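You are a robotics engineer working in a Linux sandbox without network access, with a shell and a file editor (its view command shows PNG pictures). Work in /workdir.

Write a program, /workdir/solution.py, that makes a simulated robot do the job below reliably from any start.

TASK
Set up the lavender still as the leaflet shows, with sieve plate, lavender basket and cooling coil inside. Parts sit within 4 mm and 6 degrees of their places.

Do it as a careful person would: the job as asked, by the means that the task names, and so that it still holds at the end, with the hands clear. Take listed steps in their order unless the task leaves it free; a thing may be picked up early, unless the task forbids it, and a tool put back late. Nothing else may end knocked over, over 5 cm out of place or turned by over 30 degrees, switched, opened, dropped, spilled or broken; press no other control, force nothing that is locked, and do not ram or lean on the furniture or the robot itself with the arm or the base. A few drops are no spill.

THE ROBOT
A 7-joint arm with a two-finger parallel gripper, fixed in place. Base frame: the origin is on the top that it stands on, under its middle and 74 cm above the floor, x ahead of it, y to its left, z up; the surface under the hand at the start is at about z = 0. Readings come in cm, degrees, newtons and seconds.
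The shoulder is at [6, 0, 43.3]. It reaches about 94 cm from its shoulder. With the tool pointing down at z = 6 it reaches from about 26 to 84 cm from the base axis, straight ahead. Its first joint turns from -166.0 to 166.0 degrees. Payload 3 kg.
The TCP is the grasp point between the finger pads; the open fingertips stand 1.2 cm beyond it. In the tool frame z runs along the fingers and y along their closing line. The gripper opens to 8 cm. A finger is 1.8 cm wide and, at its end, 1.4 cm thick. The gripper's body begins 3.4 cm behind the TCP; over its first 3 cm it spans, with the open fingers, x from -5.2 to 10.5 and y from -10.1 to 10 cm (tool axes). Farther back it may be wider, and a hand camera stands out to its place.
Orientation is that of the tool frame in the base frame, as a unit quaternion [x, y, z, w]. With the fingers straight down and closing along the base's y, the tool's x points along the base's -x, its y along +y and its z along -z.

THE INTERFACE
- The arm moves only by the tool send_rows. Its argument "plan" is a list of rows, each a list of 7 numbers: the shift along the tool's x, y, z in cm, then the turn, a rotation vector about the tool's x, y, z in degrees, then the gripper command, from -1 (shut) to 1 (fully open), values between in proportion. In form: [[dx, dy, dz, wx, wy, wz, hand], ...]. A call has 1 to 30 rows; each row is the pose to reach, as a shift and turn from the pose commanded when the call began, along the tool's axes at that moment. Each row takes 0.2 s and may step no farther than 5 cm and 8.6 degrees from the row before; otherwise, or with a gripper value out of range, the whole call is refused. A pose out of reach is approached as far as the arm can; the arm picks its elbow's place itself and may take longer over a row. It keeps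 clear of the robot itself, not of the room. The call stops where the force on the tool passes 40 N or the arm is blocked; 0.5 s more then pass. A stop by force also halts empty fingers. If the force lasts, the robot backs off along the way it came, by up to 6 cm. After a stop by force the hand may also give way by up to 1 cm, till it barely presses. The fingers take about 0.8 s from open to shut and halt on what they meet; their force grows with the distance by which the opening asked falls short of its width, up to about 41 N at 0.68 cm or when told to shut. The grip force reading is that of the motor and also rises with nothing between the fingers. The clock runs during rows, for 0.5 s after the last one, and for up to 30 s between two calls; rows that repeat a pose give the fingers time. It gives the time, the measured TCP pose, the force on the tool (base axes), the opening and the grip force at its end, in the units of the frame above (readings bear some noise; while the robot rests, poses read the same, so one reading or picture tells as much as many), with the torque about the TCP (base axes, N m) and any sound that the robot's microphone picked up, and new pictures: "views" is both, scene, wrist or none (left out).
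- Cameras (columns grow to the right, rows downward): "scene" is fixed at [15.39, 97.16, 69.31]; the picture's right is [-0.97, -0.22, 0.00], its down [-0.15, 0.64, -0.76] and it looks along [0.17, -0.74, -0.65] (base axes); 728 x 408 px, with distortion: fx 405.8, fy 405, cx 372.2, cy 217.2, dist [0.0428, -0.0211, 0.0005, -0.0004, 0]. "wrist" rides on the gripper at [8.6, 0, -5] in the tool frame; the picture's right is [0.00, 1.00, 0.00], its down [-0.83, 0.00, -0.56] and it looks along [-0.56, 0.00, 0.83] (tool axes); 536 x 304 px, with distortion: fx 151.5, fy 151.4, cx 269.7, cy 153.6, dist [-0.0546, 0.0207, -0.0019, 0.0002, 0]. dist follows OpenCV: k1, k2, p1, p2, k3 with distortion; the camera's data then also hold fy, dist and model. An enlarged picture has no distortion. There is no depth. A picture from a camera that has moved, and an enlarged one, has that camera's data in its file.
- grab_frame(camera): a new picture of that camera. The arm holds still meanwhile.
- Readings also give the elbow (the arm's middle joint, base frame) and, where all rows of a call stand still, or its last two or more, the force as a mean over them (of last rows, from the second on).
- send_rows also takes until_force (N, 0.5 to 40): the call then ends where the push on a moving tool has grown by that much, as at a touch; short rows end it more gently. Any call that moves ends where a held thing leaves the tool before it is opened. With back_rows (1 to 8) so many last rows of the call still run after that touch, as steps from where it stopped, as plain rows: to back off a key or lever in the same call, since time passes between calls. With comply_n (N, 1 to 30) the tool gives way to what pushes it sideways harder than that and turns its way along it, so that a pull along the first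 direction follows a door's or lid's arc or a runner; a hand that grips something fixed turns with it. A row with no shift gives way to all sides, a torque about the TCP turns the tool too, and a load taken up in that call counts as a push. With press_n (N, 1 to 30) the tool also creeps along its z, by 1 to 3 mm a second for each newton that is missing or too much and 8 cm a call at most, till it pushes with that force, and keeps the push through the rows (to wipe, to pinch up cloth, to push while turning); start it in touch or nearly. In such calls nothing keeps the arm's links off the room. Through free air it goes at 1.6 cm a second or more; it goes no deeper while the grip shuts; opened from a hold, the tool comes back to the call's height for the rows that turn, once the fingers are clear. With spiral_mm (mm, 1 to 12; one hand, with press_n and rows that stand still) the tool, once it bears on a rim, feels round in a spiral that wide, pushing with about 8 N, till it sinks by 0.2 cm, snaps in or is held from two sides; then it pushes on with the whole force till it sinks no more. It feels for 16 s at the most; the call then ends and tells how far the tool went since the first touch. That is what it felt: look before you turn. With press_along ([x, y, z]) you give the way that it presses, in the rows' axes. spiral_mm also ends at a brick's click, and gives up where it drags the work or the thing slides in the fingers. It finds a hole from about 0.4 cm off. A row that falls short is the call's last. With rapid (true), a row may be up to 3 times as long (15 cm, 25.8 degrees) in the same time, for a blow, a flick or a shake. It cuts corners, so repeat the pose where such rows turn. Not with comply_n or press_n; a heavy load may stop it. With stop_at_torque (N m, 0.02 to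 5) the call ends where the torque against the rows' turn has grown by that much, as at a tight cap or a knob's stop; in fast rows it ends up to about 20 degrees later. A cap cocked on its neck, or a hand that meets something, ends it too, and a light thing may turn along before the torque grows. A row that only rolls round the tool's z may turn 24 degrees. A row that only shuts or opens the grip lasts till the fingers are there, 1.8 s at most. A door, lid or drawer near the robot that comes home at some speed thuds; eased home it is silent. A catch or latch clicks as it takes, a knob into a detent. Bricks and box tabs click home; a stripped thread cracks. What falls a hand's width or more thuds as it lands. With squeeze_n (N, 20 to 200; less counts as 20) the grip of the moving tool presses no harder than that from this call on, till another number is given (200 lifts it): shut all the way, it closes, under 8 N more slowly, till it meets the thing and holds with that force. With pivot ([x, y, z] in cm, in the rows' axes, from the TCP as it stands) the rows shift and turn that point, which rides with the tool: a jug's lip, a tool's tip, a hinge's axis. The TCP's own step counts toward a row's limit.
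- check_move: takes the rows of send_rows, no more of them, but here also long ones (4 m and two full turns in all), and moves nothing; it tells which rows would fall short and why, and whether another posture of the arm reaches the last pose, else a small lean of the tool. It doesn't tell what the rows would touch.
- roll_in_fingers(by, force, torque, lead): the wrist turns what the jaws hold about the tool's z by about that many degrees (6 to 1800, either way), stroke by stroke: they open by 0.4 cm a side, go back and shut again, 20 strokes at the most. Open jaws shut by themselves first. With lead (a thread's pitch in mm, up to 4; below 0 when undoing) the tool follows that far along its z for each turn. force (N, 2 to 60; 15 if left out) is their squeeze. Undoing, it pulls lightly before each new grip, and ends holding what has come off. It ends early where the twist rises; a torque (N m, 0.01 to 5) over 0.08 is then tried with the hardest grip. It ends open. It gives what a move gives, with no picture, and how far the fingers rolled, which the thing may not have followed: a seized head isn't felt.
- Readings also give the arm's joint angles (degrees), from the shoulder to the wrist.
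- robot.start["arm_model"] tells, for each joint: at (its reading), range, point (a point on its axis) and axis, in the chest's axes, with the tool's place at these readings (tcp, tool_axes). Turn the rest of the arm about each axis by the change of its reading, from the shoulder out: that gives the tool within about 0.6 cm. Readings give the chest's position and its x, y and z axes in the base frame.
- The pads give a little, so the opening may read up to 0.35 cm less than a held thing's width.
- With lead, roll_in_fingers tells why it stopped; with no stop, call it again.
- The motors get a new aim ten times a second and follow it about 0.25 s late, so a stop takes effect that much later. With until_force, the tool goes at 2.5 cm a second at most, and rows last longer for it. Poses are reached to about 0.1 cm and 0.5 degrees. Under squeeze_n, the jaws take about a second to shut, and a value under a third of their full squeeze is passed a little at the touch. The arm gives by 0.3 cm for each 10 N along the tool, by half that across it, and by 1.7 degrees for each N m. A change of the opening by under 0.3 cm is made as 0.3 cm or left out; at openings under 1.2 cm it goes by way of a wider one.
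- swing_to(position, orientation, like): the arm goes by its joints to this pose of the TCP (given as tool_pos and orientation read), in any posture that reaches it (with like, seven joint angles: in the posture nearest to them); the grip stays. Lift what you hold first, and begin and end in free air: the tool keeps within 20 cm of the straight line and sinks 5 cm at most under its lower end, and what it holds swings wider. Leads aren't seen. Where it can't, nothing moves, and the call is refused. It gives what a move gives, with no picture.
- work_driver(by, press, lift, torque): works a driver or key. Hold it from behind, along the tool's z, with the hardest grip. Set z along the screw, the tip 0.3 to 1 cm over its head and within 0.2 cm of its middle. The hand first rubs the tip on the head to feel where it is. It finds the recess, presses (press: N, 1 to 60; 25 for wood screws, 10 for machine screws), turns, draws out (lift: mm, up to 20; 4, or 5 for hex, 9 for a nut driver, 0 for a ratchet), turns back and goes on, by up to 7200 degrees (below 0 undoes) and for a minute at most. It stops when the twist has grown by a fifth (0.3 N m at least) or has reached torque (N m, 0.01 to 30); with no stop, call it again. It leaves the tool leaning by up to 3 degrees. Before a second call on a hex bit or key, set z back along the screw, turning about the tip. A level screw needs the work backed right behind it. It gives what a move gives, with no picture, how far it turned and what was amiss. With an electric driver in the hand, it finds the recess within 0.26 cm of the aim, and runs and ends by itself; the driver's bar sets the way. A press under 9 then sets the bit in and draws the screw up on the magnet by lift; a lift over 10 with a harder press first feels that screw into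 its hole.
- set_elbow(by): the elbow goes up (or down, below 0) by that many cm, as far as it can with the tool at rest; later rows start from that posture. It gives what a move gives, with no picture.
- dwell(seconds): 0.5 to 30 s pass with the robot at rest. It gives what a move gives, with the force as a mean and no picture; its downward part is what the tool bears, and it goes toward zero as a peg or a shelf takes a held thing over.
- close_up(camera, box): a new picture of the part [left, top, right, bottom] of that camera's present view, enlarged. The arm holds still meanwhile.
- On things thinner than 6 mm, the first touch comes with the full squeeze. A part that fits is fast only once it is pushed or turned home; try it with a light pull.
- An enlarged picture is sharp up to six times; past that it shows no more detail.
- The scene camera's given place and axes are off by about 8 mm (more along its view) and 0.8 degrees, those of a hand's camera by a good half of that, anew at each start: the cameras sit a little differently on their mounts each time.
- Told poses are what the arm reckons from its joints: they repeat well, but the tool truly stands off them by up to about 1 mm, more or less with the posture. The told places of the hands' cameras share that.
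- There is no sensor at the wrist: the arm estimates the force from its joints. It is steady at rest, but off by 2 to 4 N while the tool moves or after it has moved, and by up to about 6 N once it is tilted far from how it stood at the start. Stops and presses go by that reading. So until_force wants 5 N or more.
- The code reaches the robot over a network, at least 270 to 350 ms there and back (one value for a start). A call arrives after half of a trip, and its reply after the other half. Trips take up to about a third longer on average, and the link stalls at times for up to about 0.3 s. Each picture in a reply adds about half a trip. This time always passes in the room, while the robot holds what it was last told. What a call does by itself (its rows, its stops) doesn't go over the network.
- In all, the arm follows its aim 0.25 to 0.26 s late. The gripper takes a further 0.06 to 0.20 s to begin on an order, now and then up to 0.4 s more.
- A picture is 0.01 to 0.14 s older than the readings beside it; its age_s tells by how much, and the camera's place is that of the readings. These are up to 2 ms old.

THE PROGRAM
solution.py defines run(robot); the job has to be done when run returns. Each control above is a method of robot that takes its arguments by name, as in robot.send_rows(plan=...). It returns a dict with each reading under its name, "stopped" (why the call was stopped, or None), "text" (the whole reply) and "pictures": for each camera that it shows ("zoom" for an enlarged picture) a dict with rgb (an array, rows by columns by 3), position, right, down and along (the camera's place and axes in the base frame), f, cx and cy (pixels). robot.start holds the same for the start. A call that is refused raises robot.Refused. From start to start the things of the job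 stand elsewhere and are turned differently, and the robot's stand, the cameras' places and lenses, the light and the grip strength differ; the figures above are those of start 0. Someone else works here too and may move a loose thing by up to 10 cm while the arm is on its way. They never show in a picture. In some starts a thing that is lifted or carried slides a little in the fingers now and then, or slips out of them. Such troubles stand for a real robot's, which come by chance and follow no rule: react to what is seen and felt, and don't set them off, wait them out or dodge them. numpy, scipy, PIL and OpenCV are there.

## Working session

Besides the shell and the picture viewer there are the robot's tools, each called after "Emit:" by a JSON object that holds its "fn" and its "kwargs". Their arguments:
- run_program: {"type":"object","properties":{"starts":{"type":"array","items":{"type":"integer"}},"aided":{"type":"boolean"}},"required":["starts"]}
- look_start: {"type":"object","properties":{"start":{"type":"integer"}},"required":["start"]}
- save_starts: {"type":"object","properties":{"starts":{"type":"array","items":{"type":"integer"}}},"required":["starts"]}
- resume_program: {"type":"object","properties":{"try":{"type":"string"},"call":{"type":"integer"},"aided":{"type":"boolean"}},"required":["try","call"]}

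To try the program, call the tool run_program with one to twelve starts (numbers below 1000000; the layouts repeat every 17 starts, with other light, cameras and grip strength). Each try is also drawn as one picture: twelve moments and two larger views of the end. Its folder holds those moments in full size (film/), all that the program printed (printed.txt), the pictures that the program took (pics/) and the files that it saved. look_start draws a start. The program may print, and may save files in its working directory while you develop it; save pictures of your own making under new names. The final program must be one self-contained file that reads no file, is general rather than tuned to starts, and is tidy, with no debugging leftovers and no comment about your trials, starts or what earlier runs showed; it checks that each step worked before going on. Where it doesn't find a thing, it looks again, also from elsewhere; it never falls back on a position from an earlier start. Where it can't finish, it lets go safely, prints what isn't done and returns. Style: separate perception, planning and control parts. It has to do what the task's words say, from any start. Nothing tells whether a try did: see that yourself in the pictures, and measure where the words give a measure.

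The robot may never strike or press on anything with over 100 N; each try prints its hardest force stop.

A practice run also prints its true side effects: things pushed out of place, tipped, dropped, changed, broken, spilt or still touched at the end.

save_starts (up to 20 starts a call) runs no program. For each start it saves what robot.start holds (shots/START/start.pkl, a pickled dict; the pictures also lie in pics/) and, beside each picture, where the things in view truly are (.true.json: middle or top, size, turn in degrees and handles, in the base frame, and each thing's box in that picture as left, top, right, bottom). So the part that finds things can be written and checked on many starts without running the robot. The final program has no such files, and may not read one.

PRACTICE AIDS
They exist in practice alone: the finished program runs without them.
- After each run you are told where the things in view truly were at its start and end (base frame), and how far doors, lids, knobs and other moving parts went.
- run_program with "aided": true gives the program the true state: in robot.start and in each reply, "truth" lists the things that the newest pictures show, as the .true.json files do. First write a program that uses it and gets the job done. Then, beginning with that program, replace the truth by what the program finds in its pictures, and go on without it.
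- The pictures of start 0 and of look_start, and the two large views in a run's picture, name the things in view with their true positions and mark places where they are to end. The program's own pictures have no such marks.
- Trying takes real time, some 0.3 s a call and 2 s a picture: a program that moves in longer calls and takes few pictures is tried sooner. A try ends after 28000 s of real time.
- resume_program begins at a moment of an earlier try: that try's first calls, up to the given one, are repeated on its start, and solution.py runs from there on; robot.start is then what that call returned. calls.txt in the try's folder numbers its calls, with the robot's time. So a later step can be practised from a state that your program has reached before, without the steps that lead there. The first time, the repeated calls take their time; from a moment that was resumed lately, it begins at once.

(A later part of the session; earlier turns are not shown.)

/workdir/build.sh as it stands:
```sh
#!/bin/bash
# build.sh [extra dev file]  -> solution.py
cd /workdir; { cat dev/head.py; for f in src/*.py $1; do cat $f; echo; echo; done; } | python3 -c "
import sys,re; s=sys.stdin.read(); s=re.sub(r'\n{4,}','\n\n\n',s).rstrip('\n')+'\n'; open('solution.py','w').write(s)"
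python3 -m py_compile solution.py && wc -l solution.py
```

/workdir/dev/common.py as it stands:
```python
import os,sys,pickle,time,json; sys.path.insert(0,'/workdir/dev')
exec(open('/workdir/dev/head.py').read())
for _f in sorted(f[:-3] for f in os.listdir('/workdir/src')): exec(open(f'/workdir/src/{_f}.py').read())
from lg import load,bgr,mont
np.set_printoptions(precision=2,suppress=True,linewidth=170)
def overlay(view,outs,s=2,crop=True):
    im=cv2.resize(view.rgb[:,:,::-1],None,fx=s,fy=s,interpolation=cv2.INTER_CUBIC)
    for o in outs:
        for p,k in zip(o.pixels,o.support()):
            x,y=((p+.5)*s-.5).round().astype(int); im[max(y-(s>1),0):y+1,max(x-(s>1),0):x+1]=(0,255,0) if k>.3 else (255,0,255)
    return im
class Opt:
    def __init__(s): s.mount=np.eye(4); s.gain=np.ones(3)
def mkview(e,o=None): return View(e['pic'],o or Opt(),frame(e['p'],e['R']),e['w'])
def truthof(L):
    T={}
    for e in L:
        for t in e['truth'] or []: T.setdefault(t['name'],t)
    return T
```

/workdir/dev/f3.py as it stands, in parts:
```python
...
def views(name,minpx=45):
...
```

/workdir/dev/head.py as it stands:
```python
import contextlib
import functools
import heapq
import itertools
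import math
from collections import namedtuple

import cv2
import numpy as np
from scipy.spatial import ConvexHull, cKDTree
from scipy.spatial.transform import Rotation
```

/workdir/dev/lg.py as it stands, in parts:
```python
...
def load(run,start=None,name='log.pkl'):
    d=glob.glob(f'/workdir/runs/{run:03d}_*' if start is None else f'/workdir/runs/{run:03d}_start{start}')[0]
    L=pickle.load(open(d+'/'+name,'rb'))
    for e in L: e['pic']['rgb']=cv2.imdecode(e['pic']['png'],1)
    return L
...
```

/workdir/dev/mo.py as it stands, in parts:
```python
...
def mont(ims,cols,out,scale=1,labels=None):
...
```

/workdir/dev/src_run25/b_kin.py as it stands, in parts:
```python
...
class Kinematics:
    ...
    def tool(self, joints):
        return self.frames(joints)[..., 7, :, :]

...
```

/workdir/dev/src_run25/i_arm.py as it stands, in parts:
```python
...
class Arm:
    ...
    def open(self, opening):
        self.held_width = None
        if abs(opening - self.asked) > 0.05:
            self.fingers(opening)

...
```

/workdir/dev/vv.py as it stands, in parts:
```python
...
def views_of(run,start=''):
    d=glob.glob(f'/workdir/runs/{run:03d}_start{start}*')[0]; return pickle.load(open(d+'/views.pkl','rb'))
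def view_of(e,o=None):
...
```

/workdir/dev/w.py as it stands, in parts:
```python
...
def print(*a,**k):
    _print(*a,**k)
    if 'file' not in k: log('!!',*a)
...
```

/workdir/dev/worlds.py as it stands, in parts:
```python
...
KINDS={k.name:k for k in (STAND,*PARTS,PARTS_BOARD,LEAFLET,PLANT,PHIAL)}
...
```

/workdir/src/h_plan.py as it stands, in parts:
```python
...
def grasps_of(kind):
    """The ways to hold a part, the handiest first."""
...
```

```bash
cd /workdir/dev && cat > t4.py <<'EOF'
from worlds import *
from collections import Counter
k=KINDS['swan neck']; C={}
for g in grasps_of(k):
    if g.width<1.5:
        roll=round(math.degrees(math.asin(np.clip(g.tool[2,1],-1,1)))); C.setdefault(roll,[]).append(round(g.cost,1))
for r in sorted(C): print(r,len(C[r]),C[r][:8])
EOF
OMP_NUM_THREADS=1 python t4.py
```

```text
-90 53 [np.float64(3.8), np.float64(3.8), np.float64(4.1), np.float64(4.1), np.float64(4.1), np.float64(4.1), np.float64(4.3), np.float64(4.5)]
-60 39 [np.float64(2.6), np.float64(2.6), np.float64(2.9), np.float64(3.1), np.float64(3.1), np.float64(4.0), np.float64(4.3), np.float64(5.2)]
-30 63 [np.float64(1.5), np.float64(1.7), np.float64(1.7), np.float64(1.7), np.float64(2.0), np.float64(2.0), np.float64(2.0), np.float64(2.2)]
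-15 74 [np.float64(0.9), np.float64(1.1), np.float64(1.1), np.float64(1.1), np.float64(1.4), np.float64(1.4), np.float64(1.5), np.float64(1.6)]
0 76 [np.float64(0.3), np.float64(0.5), np.float64(0.5), np.float64(0.5), np.float64(0.8), np.float64(0.8), np.float64(0.8), np.float64(0.9)]
15 74 [np.float64(0.9), np.float64(1.1), np.float64(1.1), np.float64(1.1), np.float64(1.4), np.float64(1.4), np.float64(1.5), np.float64(1.6)]
30 63 [np.float64(1.5), np.float64(1.7), np.float64(1.7), np.float64(1.7), np.float64(2.0), np.float64(2.0), np.float64(2.0), np.float64(2.2)]
60 39 [np.float64(2.6), np.float64(2.6), np.float64(2.9), np.float64(3.1), np.float64(3.1), np.float64(4.0), np.float64(4.3), np.float64(5.2)]
90 53 [np.float64(3.8), np.float64(3.8), np.float64(4.1), np.float64(4.1), np.float64(4.1), np.float64(4.1), np.float64(4.3), np.float64(4.5)]
```

```bash
cd /workdir/dev && (OMP_NUM_THREADS=1 python p1.py 0 3 > /tmp/p1a.txt 2>&1 & OMP_NUM_THREADS=1 python p1.py 10 11 > /tmp/p1b.txt 2>&1; wait); cat /tmp/p1a.txt /tmp/p1b.txt; cd ..; ./build.sh dev/w.py
```

```text
0 80s PARK burner c5(2 1) t40,40 p12 4+0s | column c2(0 1) t22,22 p12 16+0s | PARK coil c8(4 1) t24,26 p22 4+0s
3 88s flask c12(5 6) t8,8 p11 10+0s | ring c13(2 3) t8,8 p12 13+0s | cooler c4(1 1) t30,30 p12 33+0s | cooling coil NOPLAN 4+3s (array([58.57, -9.55,  4.38]), array([-1.09,  4.06,  0.  ]), 25.99999999999999)
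10 134s PARK flask c3(1 0) t30,30 p23 68+0s | cooler c4(1 1) t40,40 p32 27+0s
11 87s column c2(0 0) t22,22 p12 13+0s | cooler c4(1 1) t40,40 p12 32+0s
2512 solution.py
```

Emit:
{"fn": "run_program", "kwargs": {"starts": [51,43,31,18,20,21,22,44], "aided": true}}

```text
start 51: the program ran to its end; ended at 959 s after 544 calls; force stops 0; side effects: none; picture: runs/028_start51/film.png
truly, at the start (base frame, cm): still stand middle [27.9, 8.0, 6.7], turned -90.0 degrees; spirit burner middle [-1.6, 23.7, 2.3], turned -3.0 degrees; large ring middle [20.7, 41.6, 0.5], turned -174.0 degrees; boiler middle [42.7, 33.8, 3.9], turned -86.0 degrees; sieve plate middle [5.4, 42.4, 1.2], turned -5.0 degrees; short column middle [44.2, 43.8, 3.8], turned -85.0 degrees; lavender basket middle [35.8, 50.3, 3.6], turned 66.0 degrees; onion dome middle [14.1, 60.2, 3.5], turned 1.0 degrees; blue flask middle [33.5, -42.3, 2.6], turned 170.0 degrees; funnel middle [42.6, 2.4, 1.8], turned -73.0 degrees; small ring middle [22.7, -19.1, 0.5], turned -57.0 degrees; tall cooler middle [19.5, -31.3, 5.0], turned -117.0 degrees; cooling coil middle [51.7, -10.7, 2.3], turned 77.0 degrees; swan neck middle [42.0, -22.0, 5.7], turned -90.0 degrees; thermometer middle [47.5, -24.9, 1.4], turned -130.0 degrees; parts board middle [38.5, -22.0, 2.9], turned -90.0 degrees
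truly, at the end (base frame, cm): still stand middle [27.9, 8.0, 6.7], turned -90.0 degrees; spirit burner middle [27.9, 15.0, 4.5], turned -73.0 degrees; large ring middle [28.6, 15.0, 8.5], turned -90.0 degrees; boiler middle [27.9, 15.0, 12.0], turned -166.0 degrees; short column middle [27.9, 15.0, 18.6], turned -83.0 degrees; onion dome middle [27.9, 14.9, 24.8], turned -49.0 degrees; blue flask middle [27.9, -1.0, 4.8], turned -69.0 degrees; funnel middle [27.9, -1.0, 7.8], turned -82.0 degrees; small ring middle [28.7, -1.0, 12.5], turned -90.0 degrees; tall cooler middle [28.0, -1.1, 17.1], turned -67.0 degrees; cooling coil middle [28.0, -1.1, 17.5], turned -143.0 degrees; swan neck middle [27.9, 6.9, 28.2], turned -89.0 degrees; thermometer middle [27.8, 14.9, 33.1], turned -90.0 degrees
cooling coil: it is not clearly seen in its seat
The still is set up.

start 43: the program ran to its end; ended at 865 s after 494 calls; force stops 0; side effects: none; picture: runs/028_start43/film.png
truly, at the start (base frame, cm): still stand middle [27.1, -12.3, 6.7], turned -137.0 degrees; spirit burner middle [19.0, 13.2, 2.3], turned 165.0 degrees; large ring middle [46.2, 4.8, 0.5], turned -135.0 degrees; boiler middle [56.1, -3.5, 3.9], turned -135.0 degrees; sieve plate middle [25.5, 24.8, 1.2], turned -143.0 degrees; short column middle [54.1, 32.2, 3.8], turned -87.0 degrees; lavender basket middle [37.3, 11.4, 3.6], turned 141.0 degrees; onion dome middle [68.8, 6.0, 3.5], turned 127.0 degrees; blue flask middle [-6.2, -48.1, 2.6], turned 40.0 degrees; funnel middle [22.2, -46.9, 1.8], turned 119.0 degrees; small ring middle [1.1, -26.3, 0.5], turned -135.0 degrees; tall cooler middle [-11.0, -33.0, 5.0], turned -168.0 degrees; cooling coil middle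 [35.9, -32.6, 2.3], turned -112.0 degrees; swan neck middle [14.2, -45.3, 5.7], turned -135.0 degrees; thermometer middle [-3.2, -53.3, 1.4], turned 139.0 degrees; parts board middle [11.7, -42.8, 2.9], turned -135.0 degrees
truly, at the end (base frame, cm): still stand middle [27.1, -12.3, 6.7], turned -137.0 degrees; spirit burner middle [32.2, -7.5, 4.5], turned 118.0 degrees; large ring middle [32.4, -6.9, 8.5], turned -17.0 degrees; boiler middle [32.2, -7.5, 12.0], turned 148.0 degrees; short column middle [32.2, -7.6, 18.6], turned -134.0 degrees; onion dome middle [32.1, -7.5, 24.8], turned 114.0 degrees; blue flask middle [20.5, -18.5, 4.8], turned 153.0 degrees; funnel middle [20.5, -18.5, 7.8], turned 173.0 degrees; small ring middle [21.1, -19.0, 12.5], turned -137.0 degrees; tall cooler middle [20.7, -18.5, 17.1], turned -125.0 degrees; cooling coil middle [20.6, -18.5, 17.5], turned 124.0 degrees; swan neck middle [26.4, -13.0, 28.2], turned -136.0 degrees; thermometer middle [32.2, -7.5, 33.1], turned -137.0 degrees
cooling coil: it is not clearly seen in its seat
The still is set up.

start 31: the program ran to its end; ended at 886 s after 520 calls; force stops 0; side effects: none; picture: runs/028_start31/film.png
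truly, at the start (base frame, cm): still stand middle [27.2, 19.2, 6.7], turned -93.0 degrees; spirit burner middle [20.7, 52.3, 2.3], turned 121.0 degrees; large ring middle [3.9, 26.0, 0.5], turned 86.0 degrees; boiler middle [39.4, 49.7, 3.9], turned -80.0 degrees; sieve plate middle [-2.4, 41.1, 1.2], turned 114.0 degrees; short column middle [29.8, 66.5, 3.8], turned 57.0 degrees; lavender basket middle [9.0, 63.6, 3.6], turned 84.0 degrees; onion dome middle [43.9, 65.6, 3.5], turned 92.0 degrees; blue flask middle [23.5, -30.7, 2.6], turned -144.0 degrees; funnel middle [48.2, 13.9, 1.8], turned 35.0 degrees; small ring middle [24.3, -6.8, 0.5], turned -112.0 degrees; tall cooler middle [51.4, 1.2, 5.0], turned 25.0 degrees; cooling coil middle [42.7, 4.9, 2.3], turned 34.0 degrees; swan neck middle [42.0, -12.0, 5.7], turned -90.0 degrees; thermometer middle [31.9, -26.6, 1.4], turned 164.0 degrees; leaflet middle [60.1, 58.3, 13.3], turned -90.0 degrees
truly, at the end (base frame, cm): still stand middle [27.2, 19.2, 6.7], turned -93.0 degrees; spirit burner middle [27.5, 26.2, 4.5], turned 59.0 degrees; large ring middle [27.3, 26.8, 8.5], turned 27.0 degrees; boiler middle [27.5, 26.2, 12.0], turned -83.0 degrees; short column middle [27.6, 26.2, 18.6], turned 34.0 degrees; onion dome middle [27.6, 26.2, 24.8], turned 78.0 degrees; blue flask middle [26.9, 10.2, 4.8], turned 64.0 degrees; funnel middle [26.9, 10.3, 7.8], turned 142.0 degrees; small ring middle [27.4, 10.1, 12.5], turned -93.0 degrees; tall cooler middle [26.7, 10.1, 17.1], turned 22.0 degrees; cooling coil middle [26.7, 10.2, 17.5], turned -94.0 degrees; swan neck middle [27.2, 18.2, 28.2], turned -93.0 degrees; thermometer middle [27.7, 26.2, 33.1], turned -92.0 degrees
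cooling coil: it is not clearly seen in its seat
The still is set up.

start 18: the program ran to its end; ended at 790 s after 475 calls; force stops 0; side effects: none; picture: runs/028_start18/film.png
truly, at the start (base frame, cm): still stand middle [25.3, -31.0, 6.7], turned -94.0 degrees; spirit burner middle [21.1, -6.5, 2.3], turned -1.0 degrees; large ring middle [36.3, -4.6, 0.5], turned 176.0 degrees; boiler middle [47.1, -27.7, 3.9], turned 164.0 degrees; sieve plate middle [2.2, -20.5, 1.2], turned -177.0 degrees; short column middle [35.1, 13.6, 3.8], turned 19.0 degrees; lavender basket middle [21.6, 11.8, 3.6], turned -129.0 degrees; onion dome middle [45.0, 7.0, 3.5], turned -177.0 degrees; blue flask middle [6.8, -49.4, 2.6], turned -113.0 degrees; funnel middle [18.0, -78.8, 1.8], turned -74.0 degrees; small ring middle [27.9, -60.7, 0.5], turned -90.0 degrees; tall cooler middle [17.2, -67.5, 5.0], turned -126.0 degrees; cooling coil middle [54.2, -44.0, 2.3], turned 168.0 degrees; swan neck middle [46.3, -63.9, 5.7], turned -76.0 degrees; thermometer middle [42.0, -45.9, 1.4], turned -128.0 degrees
truly, at the end (base frame, cm): still stand middle [25.3, -31.0, 6.7], turned -94.0 degrees; large ring middle [25.4, -24.6, 8.5], turned 146.0 degrees; boiler middle [25.8, -24.1, 12.0], turned 140.0 degrees; short column middle [25.8, -24.1, 18.6], turned -65.0 degrees; onion dome middle [25.7, -24.1, 24.8], turned 120.0 degrees; small ring middle [25.4, -40.0, 12.5], turned -94.0 degrees; tall cooler middle [24.8, -40.0, 17.1], turned -111.0 degrees; cooling coil middle [24.8, -40.0, 17.5], turned 145.0 degrees; swan neck middle [25.3, -32.1, 28.2], turned -93.0 degrees; thermometer middle [25.8, -24.1, 33.1], turned -94.0 degrees
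cooling coil: it is not clearly seen in its seat
The still is set up.

start 20: the program ran to its end; ended at 926 s after 526 calls; force stops 0; side effects: none; picture: runs/028_start20/film.png
truly, at the start (base frame, cm): still stand middle [28.3, 15.7, 6.7], turned -74.0 degrees; spirit burner middle [6.7, 29.9, 2.3], turned -72.0 degrees; large ring middle [21.3, 48.8, 0.5], turned 120.0 degrees; boiler middle [39.0, 42.6, 3.9], turned -109.0 degrees; sieve plate middle [37.6, 55.5, 1.2], turned -162.0 degrees; short column middle [19.5, 61.9, 3.8], turned 73.0 degrees; lavender basket middle [34.3, 67.7, 3.6], turned 2.0 degrees; onion dome middle [0.6, 46.2, 3.5], turned -17.0 degrees; funnel middle [49.2, 7.9, 1.8], turned -97.0 degrees; small ring middle [27.6, -12.5, 0.5], turned -99.0 degrees; cooling coil middle [52.1, -8.4, 2.4], turned 119.0 degrees; swan neck middle [46.4, -16.3, 5.7], turned -77.0 degrees; thermometer middle [55.0, 3.6, 1.4], turned -10.0 degrees; oil phial middle [64.5, 1.0, 4.0], turned -70.0 degrees; oil phial middle [67.5, 7.5, 4.0], turned -104.0 degrees; oil phial middle [66.5, 13.0, 4.0], turned -84.0 degrees
truly, at the end (base frame, cm): still stand middle [28.3, 15.7, 6.7], turned -74.0 degrees; large ring middle [26.2, 21.8, 8.5], turned 166.0 degrees; boiler middle [26.3, 22.4, 12.0], turned 77.0 degrees; short column middle [26.3, 22.4, 18.6], turned 49.0 degrees; onion dome middle [26.2, 22.4, 24.8], turned -62.0 degrees; small ring middle [31.5, 7.2, 12.5], turned -74.0 degrees; tall cooler middle [30.8, 7.0, 17.1], turned -110.0 degrees; cooling coil middle [30.8, 7.0, 17.5], turned -86.0 degrees; swan neck middle [28.5, 14.8, 28.2], turned -73.0 degrees; thermometer middle [26.2, 22.5, 33.1],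 turned -73.0 degrees
spirit burner: it has left the fingers
cooling coil: it had to be pushed to where the hand has room
cooling coil: it is not clearly seen in its seat
The still is set up.

start 21: the program ran to its end; ended at 463 s after 300 calls; force stops 0; side effects: terrace phial tipped; terrace phial was pushed out of place; terrace phial was pushed out of place; picture: runs/028_start21/film.png
truly, at the start (base frame, cm): still stand middle [41.0, -5.7, 6.7], turned 169.0 degrees; spirit burner middle [16.1, 31.6, 2.3], turned -142.0 degrees; large ring middle [23.4, 18.0, 0.5], turned -87.0 degrees; boiler middle [41.6, 19.3, 3.9], turned -75.0 degrees; sieve plate middle [21.3, 53.4, 1.2], turned 36.0 degrees; short column middle [40.2, 36.1, 3.8], turned 30.0 degrees; lavender basket middle [26.3, 30.5, 3.6], turned -95.0 degrees; onion dome middle [37.6, 53.2, 3.5], turned 164.0 degrees; funnel middle [26.2, -40.6, 1.8], turned 127.0 degrees; small ring middle [16.5, -26.8, 0.5], turned -55.0 degrees; tall cooler middle [31.2, -50.1, 5.0], turned 36.0 degrees; cooling coil middle [35.0, -25.0, 7.0], turned -90.0 degrees; swan neck middle [42.0, -32.0, 5.7], turned -90.0 degrees; thermometer middle [47.0, -30.2, 1.4], turned -88.0 degrees; oil phial middle [64.5, -14.0, 4.0], turned -70.0 degrees; parts board middle [38.5, -32.0, 2.9], turned -90.0 degrees
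truly, at the end (base frame, cm): still stand middle [41.0, -5.7, 6.7], turned 169.0 degrees; spirit burner middle [47.8, -7.0, 4.5], turned 88.0 degrees; large ring middle [47.7, -7.7, 8.5], turned 169.0 degrees; boiler middle [47.8, -7.0, 12.0], turned -118.0 degrees; sieve plate middle [47.9, -7.0, 15.5], turned -56.0 degrees; short column middle [68.0, -6.0, 2.9], turned 175.0 degrees; lavender basket middle [66.2, -21.2, 2.4], turned -71.0 degrees; onion dome middle [37.6, 53.2, 3.5], turned 164.0 degrees; blue flask middle [13.4, -50.8, 2.6], turned 78.0 degrees; funnel middle [26.2, -40.6, 1.8], turned 127.0 degrees; small ring middle [16.5, -26.8, 0.5], turned -55.0 degrees; tall cooler middle [31.2, -50.1, 5.0], turned 36.0 degrees; cooling coil middle [35.0, -25.0, 7.0], turned -90.0 degrees; swan neck middle [42.0, -32.0, 5.7], turned -90.0 degrees; thermometer middle [47.0, -30.2, 1.4], turned -88.0 degrees
boiler: it is not under the hand
lavender basket: it is not clearly seen in its seat
Stopped: the lavender basket is not to be seen.
Not in place: lavender basket, onion dome, blue flask, funnel, small ring, tall cooler, cooling coil, swan neck, thermometer.

start 22: the program ran to its end; ended at 906 s after 544 calls; force stops 0; side effects: none; picture: runs/028_start22/film.png
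truly, at the start (base frame, cm): still stand middle [33.6, -8.6, 6.7], turned -131.0 degrees; spirit burner middle [74.6, 13.6, 2.3], turned -84.0 degrees; large ring middle [51.4, -19.2, 0.5], turned 138.0 degrees; boiler middle [56.5, 7.5, 3.9], turned -114.0 degrees; sieve plate middle [36.0, 15.4, 1.2], turned -39.0 degrees; short column middle [66.5, 22.5, 3.8], turned -58.0 degrees; lavender basket middle [40.2, 32.0, 3.6], turned -28.0 degrees; onion dome middle [59.8, 34.2, 3.5], turned 25.0 degrees; funnel middle [39.7, -26.5, 1.8], turned 101.0 degrees; small ring middle [13.1, -22.6, 0.5], turned -127.0 degrees; tall cooler middle [-3.0, -42.7, 5.0], turned 131.0 degrees; cooling coil middle [21.2, -28.3, 7.0], turned -135.0 degrees; swan neck middle [21.2, -38.2, 5.7], turned -135.0 degrees; thermometer middle [26.6, -39.9, 1.4], turned -107.0 degrees; oil phial middle [49.9, -41.4, 4.0], turned -115.0 degrees; lavender plant middle [34.1, -56.0, 15.9], turned -135.0 degrees
truly, at the end (base frame, cm): still stand middle [33.6, -8.6, 6.7], turned -132.0 degrees; large ring middle [38.8, -3.8, 8.5], turned -132.0 degrees; boiler middle [38.3, -3.4, 12.0], turned 135.0 degrees; short column middle [38.3, -3.4, 18.6], turned 3.0 degrees; onion dome middle [38.3, -3.4, 24.8], turned -6.0 degrees; blue flask middle [27.8, -15.3, 4.8], turned -106.0 degrees; small ring middle [27.8, -14.7, 12.5], turned -12.0 degrees; tall cooler middle [27.7, -15.4, 17.1], turned 180.0 degrees; cooling coil middle [27.7, -15.4, 17.5], turned -101.0 degrees; swan neck middle [33.0, -9.4, 28.2], turned -132.0 degrees; thermometer middle [38.3, -3.5, 33.1], turned -132.0 degrees
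short column: it has left the fingers
The still is set up.

start 44: the program ran to its end; ended at 1124 s after 603 calls; force stops 0; side effects: none; picture: runs/028_start44/film.png
truly, at the start (base frame, cm): still stand middle [35.0, 7.9, 6.7], turned -174.0 degrees; spirit burner middle [42.2, 58.5, 2.3], turned -177.0 degrees; large ring middle [27.7, 37.3, 0.5], turned -93.0 degrees; boiler middle [43.2, 35.6, 3.9], turned -72.0 degrees; sieve plate middle [11.1, 29.9, 1.2], turned 82.0 degrees; short column middle [39.7, 49.0, 3.8], turned 30.0 degrees; lavender basket middle [24.0, 52.4, 3.6], turned 125.0 degrees; onion dome middle [30.6, 24.6, 3.5], turned -117.0 degrees; blue flask middle [20.1, -12.5, 2.6], turned -66.0 degrees; funnel middle [33.0, -39.4, 1.8], turned -149.0 degrees; small ring middle [30.0, -17.0, 0.5], turned -95.0 degrees; cooling coil middle [42.8, -13.4, 7.0], turned -97.0 degrees; swan neck middle [48.9, -21.2, 5.7], turned -97.0 degrees; thermometer middle [31.4, -30.4, 1.4], turned 70.0 degrees; parts board middle [45.4, -20.8, 2.9], turned -97.0 degrees; oil phial middle [64.5, -4.0, 4.0], turned -70.0 degrees
truly, at the end (base frame, cm): still stand middle [35.0, 7.9, 6.7], turned -174.0 degrees; large ring middle [42.1, 8.0, 8.5], turned -174.0 degrees; boiler middle [41.9, 8.7, 12.0], turned -106.0 degrees; short column middle [41.9, 8.7, 18.6], turned -13.0 degrees; onion dome middle [42.0, 8.8, 24.8], turned -151.0 degrees; blue flask middle [26.0, 7.1, 4.8], turned 109.0 degrees; small ring middle [26.7, 7.4, 12.5], turned -54.0 degrees; tall cooler middle [26.1, 7.0, 17.1], turned -105.0 degrees; cooling coil middle [26.1, 7.0, 17.5], turned -84.0 degrees; swan neck middle [34.0, 7.9, 28.2],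 turned -174.0 degrees; thermometer middle [42.0, 8.8, 33.1], turned -172.0 degrees
tall cooler: it has left the fingers
tall cooler: it has left the fingers
The still is set up.
```

```bash
cd /workdir; sed -n '/===== short column/,$p' runs/028_start21/log.txt | cut -c1-250 | head -60
```

```text
 167  463s ===== short column
 167  463s  plan short column c0.4(0.3 0.1) grasp [0.   0.   6.65] w 5.7 tilts 0 0 open 7.7 6.9 depth 0.0 1.1 0s
 172  467s     refit short column s0.49 err[-0.13  0.09 -0.05] tilt 0.0/0
 175  470s     refit short column s0.49 err[-0.16  0.12 -0.05] tilt 0.0/0
 180  476s   held [39, 45, 49, 50] shift [ 0.02 -0.07 -0.05] [-0. -0. -0.] err[-0.14  0.08 -0.09] tilt 0.0/1 toseat [ -7.77  43.06 -12.36] 0.0 w5.62 F [ 0.7 -0.3 -4.9]
 180  476s  insert short column c0.4 [47.73 -6.89 14.82] tilt 0 [ -8.  -2.  -1. 152.  -0.  30. -58.]
 184  483s     support boiler 50 err[-0.12  0.06  0.  ] tilt 0.0/0
 184  483s   held [44, 51, 54, 56, 50] shift [-0.18 -0.09  0.01] [-0.  0.  0.] err[-0.13  0.01 -0.11] tilt 0.3/1 toseat [-0.21  0.06  3.62] 0.3 w5.62 F [ 1.1 -0.7 -4.2]
 189  489s     support boiler 42 err[-0.12  0.06  0.  ] tilt 0.0/0
 189  489s   held [49, 48, 53, 55, 42] shift [-0.18 -0.09  0.01] [-0.  0.  0.] err[-0.18  0.04 -0.05] tilt 0.4/1 toseat [-0.05 -0.03  1.78] 0.4 w5.62 F [ 1.4  0.3 -3.8]
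 190  493s   stop send_rows stopped in row 15: touch;  [-0.8, 1.0, -1.1] [47.99, -6.84, 21.42]
 191  494s   held [42, 49, 51, 51] shift [ 0.   -0.1  -0.06] [-0. -0. -0.] err[-0.09  0.13 -0.13] tilt 0.1/1 toseat [ 0.12  0.16 -0.11] 0.1 w5.60 F [-0.8  1.  -1.1]
 195  499s   sits [51, 51, 58] err[-0.11  0.1  -0.03] tilt 0.0/0 rel [0.01 0.03 0.  ]
 195  499s ===== lavender basket
 195  504s  plan lavender basket c4.9(0.4 4.6) grasp [0.   0.   6.25] w 1.2 tilts 0 0 open 3.2 1.65 depth 0.0 5.2 5s
 200  510s     refit lavender basket s0.62 err[-0.19  0.06 -0.05] tilt 0.0/0
 203  512s     refit lavender basket s0.57 err[-0.19  0.04 -0.05] tilt 0.0/0
 208  516s   held [30, 47, 46, 48] shift [ 0.25 -0.08 -0.33] [ 0.  0. -0.] err[-0.22  0.23 -0.38] tilt 0.2/0 toseat [-21.81  37.62 -14.93] 0.2 w1.20 F [-0.4  0.6 -3.7]
 208  517s  insert lavender basket c4.4 [47.79 -6.9  17.1 ] tilt 0 [  0. -11. -10. 150.  -3.  41. -56.]
 212  523s     support short column 45 err[-0.06  0.12 -0.03] tilt 0.0/0
 212  523s   held [32, 48, 51, 51, 45] shift [-0.14 -0.16  0.06] [0. 0. 0.] err[-0.17  0.05 -0.02] tilt 0.1/0 toseat [-0.31 -0.27  8.13] 0.1 w1.20 F [ 0.1 -0.8 -2.4]
 217  527s     support short column 46 err[-0.07  0.14 -0.03] tilt 0.0/0
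 217  527s   held [45, 46, 52, 52, 46] shift [-0.14 -0.16  0.06] [0. 0. 0.] err[-0.17  0.07  0.01] tilt 0.1/0 toseat [ 0.   -0.08  5.96] 0.1 w1.20 F [ 0.7  0.1 -1.8]
 220  531s     support short column 52 err[-0.13  0.14 -0.03] tilt 0.0/0
 220  531s   held [42, 43, 44, 44, 52] shift [-0.14 -0.16  0.06] [0. 0. 0.] err[-0.22  0.08  0.01] tilt 0.4/0 toseat [0.02 0.05 1.17] 0.4 w1.20 F [ 0.7 -1.9 -1.7]
 221  535s   stop send_rows stopped in row 11: touch;  [0.2, -0.6, -1.3] [48.14, -6.86, 23.28]
 222  537s   held [24, 34, 34, 35] shift [ 0.1  -0.15 -0.01] [0. 0. 0.] err[ 0.01  0.22 -0.13] tilt 0.3/0 toseat [ 0.26  0.19 -0.08] 0.3 w1.20 F [ 0.2 -0.6 -1.3]
 225  555s   NOT SITS [0, 0, 1] err[ 0.01  0.32 -7.73] tilt 0.3/1 rel [ 0.26  0.19 -0.08]
 225  555s !! lavender basket: it is not clearly seen in its seat
 225  555s  FIND lavender basket
 228  562s    heard: thud
 234  568s   NOT SITS [3, 3, 4] err[-18.09  14.52  18.17] tilt 0.3/90 rel [ 0.26  0.19 -0.08]
 234  573s   EXAMINE lavender basket False 3 views best 6 [48.1  -6.68 20.57] err[-18.09  14.52  18.17] tilt 0.3/90 6s
 242  583s   GUESSES oil phial 14.0 [('0.41', [73.0, -7.0, 4.0]), ('0.22', [68.0, 2.0, 4.0])] 0s
 242  583s   MOVED oil phial from [67.28 -7.38  4.  ] to [73.11 -6.87  4.  ]
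 242  583s   FOLLOW oil phial True [73.11 -6.87  4.  ] - 0s
 242  583s   GUESSES lavender basket 25.0 [('0.63', [69.0, -20.0, 2.0])] 0s
 242  583s   EXAMINE lavender basket False 0 views best 0 [ 68.93 -20.02   2.37] err[ 2.73  1.18 -0.03] tilt 90.3/90 0s
 271  609s   GUESSES lavender basket 88.0 [('0.59', [66.0, -21.0, 2.0]), ('0.58', [69.0, -20.0, 2.0])] 4s
 271  609s   EXAMINE lavender basket False 0 views best 0 [ 65.96 -21.06   2.37] err[-0.24  0.14 -0.03] tilt 91.6/90 0s
 271  609s   EXAMINE lavender basket False 0 views best 0 [ 68.94 -20.11   2.38] err[ 2.74  1.09 -0.02] tilt 89.8/90 0s
 299  630s   GUESSES lavender basket 88.0 [('0.59', [66.0, -21.0, 2.0]), ('0.44', [69.0, -21.0, 2.0])] 1s
 299  630s   EXAMINE lavender basket False 0 views best 0 [ 65.89 -21.06   2.38] err[-0.31  0.14 -0.02] tilt 90.9/90 0s
 299  630s   EXAMINE lavender basket False 0 views best 0 [ 68.6  -21.35   2.37] err[ 2.4  -0.15 -0.03] tilt 89.8/90 0s
 300  631s !! Stopped: the lavender basket is not to be seen.
 300  631s !! Not in place: lavender basket, onion dome, blue flask, funnel, small ring, tall cooler, cooling coil, swan neck, thermometer.
```

View /workdir/runs/028_start21/film.png

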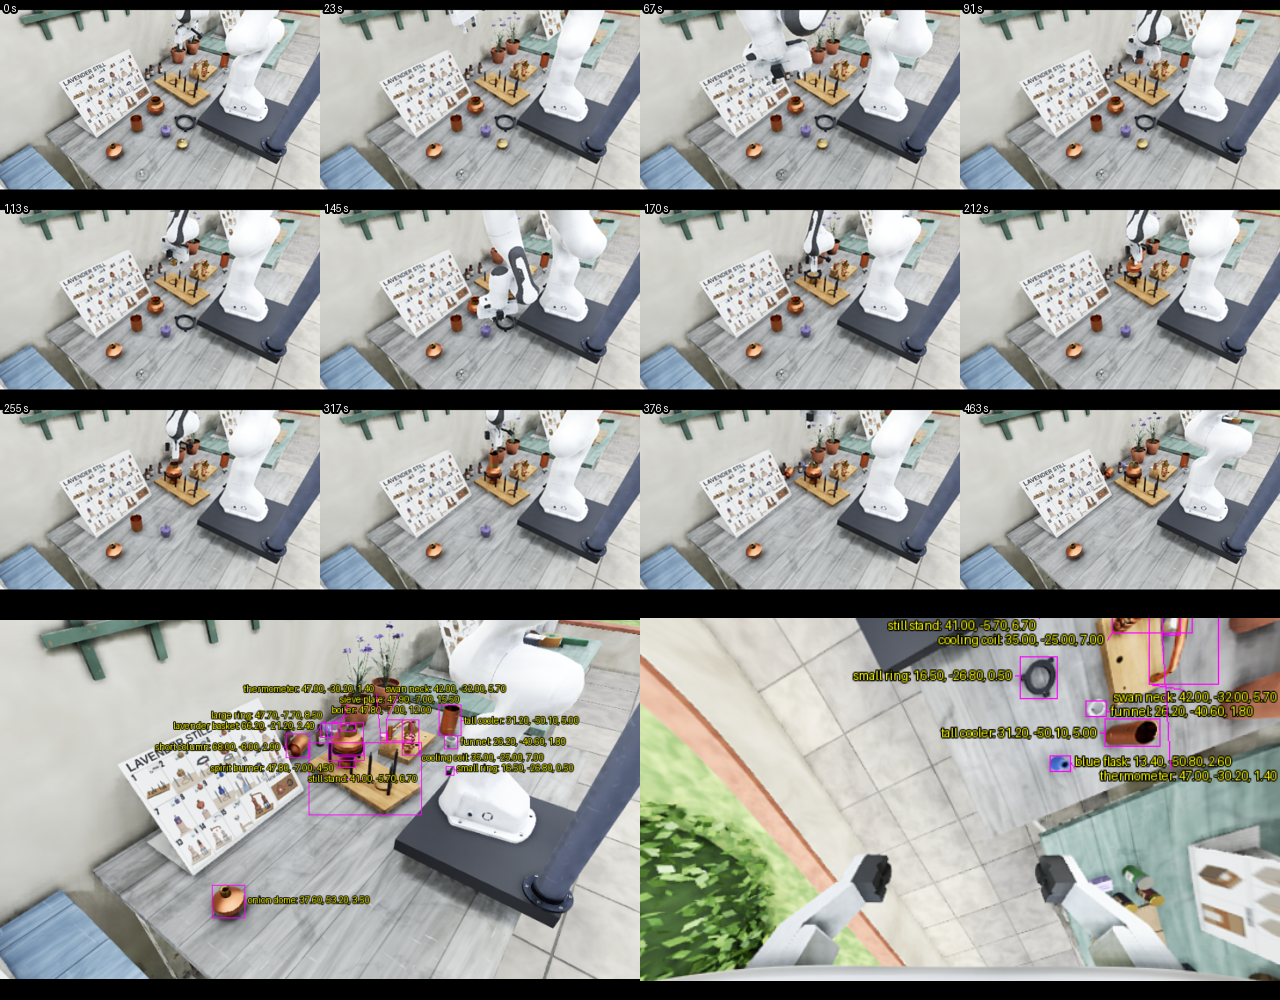

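```bash
cd /workdir/dev && python - <<'EOF'
from vv import *
V={e['n']:e for e in views_of(28,21)}
for n in (220,222,225):
    e=V[n]; print(n,e['opening'],e['tool'][:3,3],[(t['name'],t['centre'],t['tilt']) for t in e['truth'] if t['name'] in ('short column','lavender basket')])
mont([cv2.resize(cv2.imdecode(V[n]['png'],1)[...,::-1],None,fx=1.25,fy=1.25) for n in (220,222,225)],2,'/workdir/v/a.png',1,[220,222,225])
EOF
sed -n 218,228p ../runs/028_start21/calls.txt | cut -c1-220; grep -h "plan lavender basket" ../runs/02[4-8]*/log.txt | cut -c12-140
```

```text
220 1.2 [48.07 -6.84 24.46] [('short column', [48.0, -7.0, 18.6], 0), ('lavender basket', [48.1, -6.9, 21.8], 0)]
222 1.2 [48.14 -6.86 23.28] [('short column', [48.0, -7.0, 18.6], 0), ('lavender basket', [48.1, -6.9, 20.7], 0)]
225 1.94 [48.06 -6.86 30.93] [('short column', [47.9, -7.0, 26.2], 1), ('lavender basket', [48.1, -7.0, 28.3], 1)]
218 343.4 s check_move
219 346.2 s send_rows
220 346.5 s close_up
221 349.7 s send_rows
222 350.0 s close_up
223 356.1 s send_rows
224 360.1 s send_rows
225 360.3 s close_up
226 363.3 s swing_to
227 366.0 s swing_to
228 367.6 s send_rows
 plan lavender basket c5.5(0.6 4.2) grasp [0.   0.   6.34] w 1.2 tilts 22 22 open 3.2 1.65 depth 0.0 5.2 4s
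 plan lavender basket c3.8(0.5 2.4) grasp [0.   0.   6.75] w 1.2 tilts 0 0 open 3.2 2.4 depth 0.0 5.2 2s
 plan lavender basket c3.5(0.3 2.4) grasp [0.   0.   6.75] w 1.2 tilts 0 0 open 3.2 2.4 depth 0.0 5.2 3s
 plan lavender basket c5.3(0.5 3.9) grasp [0.   0.   6.42] w 1.2 tilts 30 30 open 3.2 1.9 depth 0.0 5.2 6s
 plan lavender basket c5.5(0.6 4.2) grasp [0.   0.   6.34] w 1.2 tilts 22 22 open 3.2 1.65 depth 0.0 5.2 3s
 plan lavender basket c4.8(0.3 3.4) grasp [0.   0.   6.67] w 1.2 tilts 30 30 open 3.2 1.9 depth 0.0 5.2 3s
 plan lavender basket c5.0(0.5 2.8) grasp [0.   0.   6.84] w 1.2 tilts 22 22 open 3.2 2.4 depth 0.0 5.2 6s
 plan lavender basket c5.5(0.6 4.2) grasp [0.   0.   6.34] w 1.2 tilts 22 22 open 3.2 1.65 depth 0.0 5.2 3s
 plan lavender basket c5.7(0.5 4.4) grasp [0.   0.   6.34] w 1.2 tilts 22 22 open 3.2 1.65 depth 0.0 5.2 5s
 plan lavender basket c3.6(0.3 2.4) grasp [0.   0.   6.75] w 1.2 tilts 0 0 open 3.2 2.4 depth 0.0 5.2 12s
 plan lavender basket c5.5(0.6 3.9) grasp [0.   0.   6.42] w 1.2 tilts 30 30 open 3.2 1.65 depth 0.0 5.2 39s
 plan lavender basket c5.4(0.3 4.3) grasp [0.   0.   6.34] w 1.2 tilts 22 22 open 3.2 1.65 depth 0.0 5.2 4s
 plan lavender basket c4.9(0.1 3.8) grasp [0.   0.   6.67] w 1.2 tilts 30 30 open 3.2 1.65 depth 0.0 5.2 11s
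 plan lavender basket c3.7(0.5 2.4) grasp [0.   0.   6.75] w 1.2 tilts 0 0 open 3.2 2.4 depth 0.0 5.2 1s
 plan lavender basket c5.2(0.6 3.5) grasp [0.   0.   6.67] w 1.2 tilts 30 30 open 3.2 1.65 depth 0.0 5.2 8s
 plan lavender basket c4.9(0.4 3.5) grasp [0.   0.   6.67] w 1.2 tilts 30 30 open 3.2 1.65 depth 0.0 5.2 4s
 plan lavender basket c4.9(0.0 3.8) grasp [0.   0.   6.67] w 1.2 tilts 30 30 open 3.2 1.65 depth 0.0 5.2 4s
 plan lavender basket c5.0(0.1 3.8) grasp [0.   0.   6.67] w 1.2 tilts 30 30 open 3.2 1.65 depth 0.0 5.2 4s
 plan lavender basket c5.7(0.4 3.9) grasp [0.   0.   6.47] w 1.2 tilts 40 40 open 3.2 1.65 depth 0.0 5.2 50s
 plan lavender basket c5.1(0.8 2.9) grasp [0.   0.   6.79] w 1.2 tilts 15 15 open 3.2 2.4 depth 0.0 5.2 4s
 plan lavender basket c4.9(0.4 4.6) grasp [0.   0.   6.25] w 1.2 tilts 0 0 open 3.2 1.65 depth 0.0 5.2 5s
 plan lavender basket c5.2(0.3 2.7) grasp [0.   0.   6.97] w 1.2 tilts 40 40 open 3.2 2.4 depth 0.0 5.2 3s
 plan lavender basket c4.9(0.5 4.0) grasp [0.   0.   6.51] w 1.2 tilts 8 8 open 3.2 1.9 depth 0.0 5.2 2s
 plan lavender basket c5.2(0.3 4.2) grasp [0.   0.   6.34] w 1.2 tilts 22 22 open 3.2 1.65 depth 0.0 5.2 9s
 plan lavender basket c3.7(0.4 2.4) grasp [0.   0.   6.75] w 1.2 tilts 0 0 open 3.2 2.4 depth 0.0 5.2 2s
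 plan lavender basket c5.2(0.6 3.5) grasp [0.   0.   6.67] w 1.2 tilts 30 30 open 3.2 1.65 depth 0.0 5.2 20s
```

View /workdir/v/a.png

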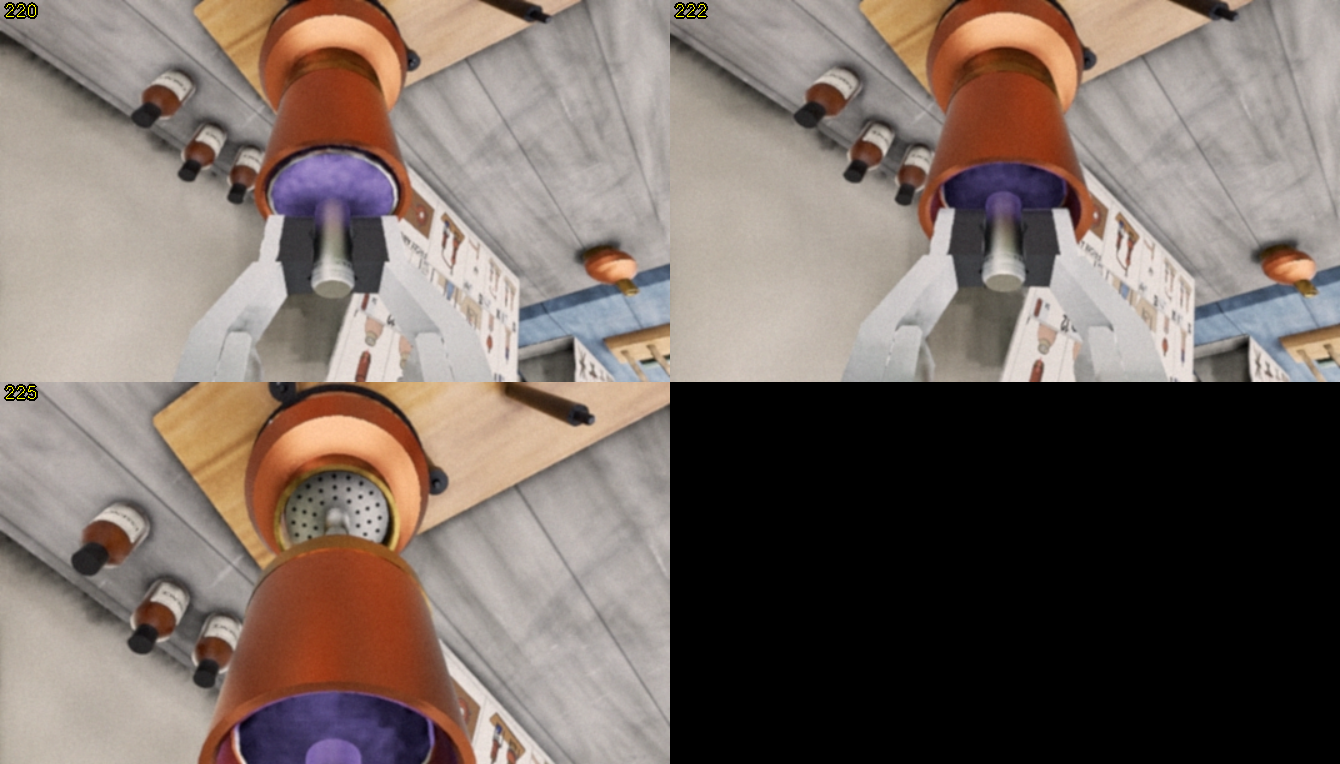

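```bash
cd /workdir/dev && cat > op.py <<'EOF'
from vv import *
import re
R={}
for d in sorted(glob.glob('/workdir/runs/02[4-8]*/views.pkl')):
    V=pickle.load(open(d,'rb')); calls={int(l.split()[0]):float(l.split()[1]) for l in open(d.replace('views.pkl','calls.txt')) if l[:1].isdigit() or l.strip()[:1].isdigit()}
    for a,b in zip(V,V[1:]):
        if a.get('held') and not b.get('held') and b['opening']>a['opening']+.2 and b['n']-a['n']<=4 and a['opening']<2.5:
            R.setdefault(a['held'],[]).append('%.2f>%.2f(%.1fs)'%(a['opening'],b['opening'],calls[a['n']+1]-calls[a['n']]))
for k,v in R.items(): print(k,' '.join(v))
EOF
python op.py
```

```text
large ring 1.26>2.37(1.7s) 1.28>2.38(1.8s) 1.26>2.36(1.8s) 1.22>2.41(1.8s) 1.26>2.34(1.8s) 1.27>2.38(2.6s) 1.25>2.38(1.9s) 1.23>2.41(1.9s) 1.26>2.34(2.6s) 1.25>2.37(1.8s) 1.22>2.44(1.9s) 1.22>2.42(2.0s) 1.26>2.35(1.9s) 1.29>2.39(2.0s) 1.22>2.42(3.0s) 1.25>2.43(1.8s) 1.27>2.38(1.8s) 1.20>2.39(2.5s) 1.24>2.43(1.8s) 1.13>2.43(2.0s) 1.26>2.35(2.1s) 1.25>2.42(2.1s) 1.27>2.36(2.1s)
sieve plate 1.11>1.68(1.8s) 1.12>1.63(1.4s) 1.10>1.60(1.5s) 1.10>1.69(1.9s) 1.11>1.65(1.8s) 1.10>1.60(1.6s) 1.09>1.68(1.8s) 1.09>1.68(1.7s) 1.04>1.66(1.5s) 1.09>1.69(2.0s) 1.10>1.68(2.2s) 1.08>1.68(2.0s) 1.13>1.64(1.6s) 1.10>1.60(1.6s) 1.11>1.62(1.5s) 1.09>1.60(1.5s) 1.10>1.60(1.5s) 1.08>1.69(1.9s) 1.08>1.70(1.5s) 1.11>1.67(2.0s) 1.09>1.68(1.7s) 1.09>1.68(1.5s) 1.08>1.69(1.6s)
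lavender basket 1.20>1.65(2.1s) 1.10>2.42(1.5s) 1.11>2.41(1.5s) 1.20>1.88(1.5s) 1.20>1.71(1.5s) 1.10>1.92(1.5s) 1.09>2.42(1.9s) 1.18>1.51(2.4s) 1.09>2.39(1.5s) 1.19>1.68(2.1s) 1.13>1.63(1.6s) 1.09>2.39(1.5s) 1.14>1.63(2.0s) 1.11>1.62(1.5s) 1.09>1.66(1.6s) 1.10>2.40(1.5s) 1.20>1.94(6.1s) 1.11>2.40(1.5s) 1.08>1.86(2.0s) 1.12>1.62(1.9s) 1.09>2.38(1.6s) 1.10>1.61(1.5s)
onion dome 2.19>3.39(1.4s) 2.20>3.39(1.5s) 2.08>3.38(1.6s) 2.10>3.30(1.7s) 2.17>3.38(2.0s) 2.15>3.35(1.5s) 2.16>3.36(1.5s) 2.11>3.30(1.6s) 2.12>3.33(1.6s) 2.09>3.38(1.8s) 2.10>3.38(1.6s) 2.17>3.34(1.5s) 2.16>3.36(1.6s) 2.14>3.36(1.4s) 2.15>3.35(1.5s) 2.16>3.35(1.5s) 2.16>3.35(1.5s) 2.13>3.33(1.5s) 2.18>3.39(1.6s) 2.17>3.36(1.5s)
blue flask 2.19>3.48(2.3s) 2.16>3.45(4.3s) 2.24>3.54(1.5s) 2.30>3.50(1.4s) 2.22>3.51(2.1s) 2.19>3.50(1.5s) 2.30>3.47(1.6s) 2.30>3.50(1.4s) 2.24>3.54(2.2s) 2.20>3.51(2.2s) 2.23>3.53(1.5s) 2.23>3.53(2.2s) 2.20>3.50(1.6s) 2.21>3.51(1.5s) 2.21>3.52(1.5s) 2.30>3.50(1.4s) 2.16>3.54(1.4s) 2.21>3.51(0.3s) 2.24>3.56(1.5s) 2.26>3.47(4.0s) 2.20>3.51(1.5s)
small ring 1.38>2.58(2.3s) 1.39>2.57(1.8s) 1.24>2.54(1.9s) 1.43>2.53(2.4s) 1.38>2.58(2.4s) 1.43>2.53(1.9s) 1.33>2.54(1.9s) 1.37>2.58(1.8s) 1.35>2.55(2.4s) 1.39>2.49(2.4s) 1.34>2.54(2.4s) 1.41>2.52(2.7s) 1.37>2.55(2.2s) 1.41>2.52(2.1s) 1.38>2.59(1.8s) 1.35>2.55(1.9s) 1.35>2.54(1.8s) 1.35>2.54(32.1s) 1.32>2.52(1.8s) 1.40>2.50(1.6s) 1.31>2.53(1.9s)
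cooling coil 2.16>3.36(6.6s) 2.09>3.39(0.3s) 2.17>3.36(6.6s) 2.07>3.39(6.6s) 2.17>3.36(1.5s) 2.07>3.35(1.5s) 2.21>3.39(1.5s) 2.16>3.35(6.6s) 2.12>3.33(6.7s) 2.09>3.38(6.7s) 2.16>3.36(6.7s) 2.17>3.38(1.6s) 2.14>3.36(1.6s) 2.14>3.36(1.4s) 2.12>3.33(1.8s) 2.16>3.38(1.5s) 2.08>3.40(1.6s) 2.13>3.33(0.3s) 2.15>3.35(0.4s) 2.17>3.36(1.5s)
swan neck 1.30>2.49(1.8s) 1.37>2.45(2.4s) 1.71>3.00(2.4s) 1.35>2.43(1.5s) 1.36>2.46(1.6s) 1.32>2.52(1.6s) 1.30>2.50(2.5s) 1.71>2.99(2.4s) 1.30>2.50(2.4s) 1.68>2.98(2.4s) 1.33>2.43(2.0s) 1.30>2.50(1.6s) 1.34>2.43(1.5s) 1.35>2.45(1.5s) 1.35>2.43(1.5s) 1.35>2.43(3.0s) 1.29>2.49(1.9s) 1.68>3.00(1.8s) 1.29>2.49(1.5s)
```

```bash
cd /workdir && cp solution.py dev/sol_run28.py && cat > solution.py <<'EOF'
def run(robot):
    print(robot.start["text"][:900])
    for w in (1.65, 1.6, 1.65):
        r = robot.send_rows(plan=[[0, 0, 0, 0, 0, 0, w / 4 - 1]], views="none")
        print(w, "->", r["text"][:700])
    r = robot.send_rows(plan=[[0, 0, -0.5 * k, 0, 0, 0, 1.65 / 4 - 1] for k in range(1, 9)], views="wrist")
    print(r["gripper_width"], r["force"], [(t["name"], t["centre"]) for t in r["truth"] if t["name"] in ("short column", "lavender basket")])
EOF
```

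```text
(no output)
```

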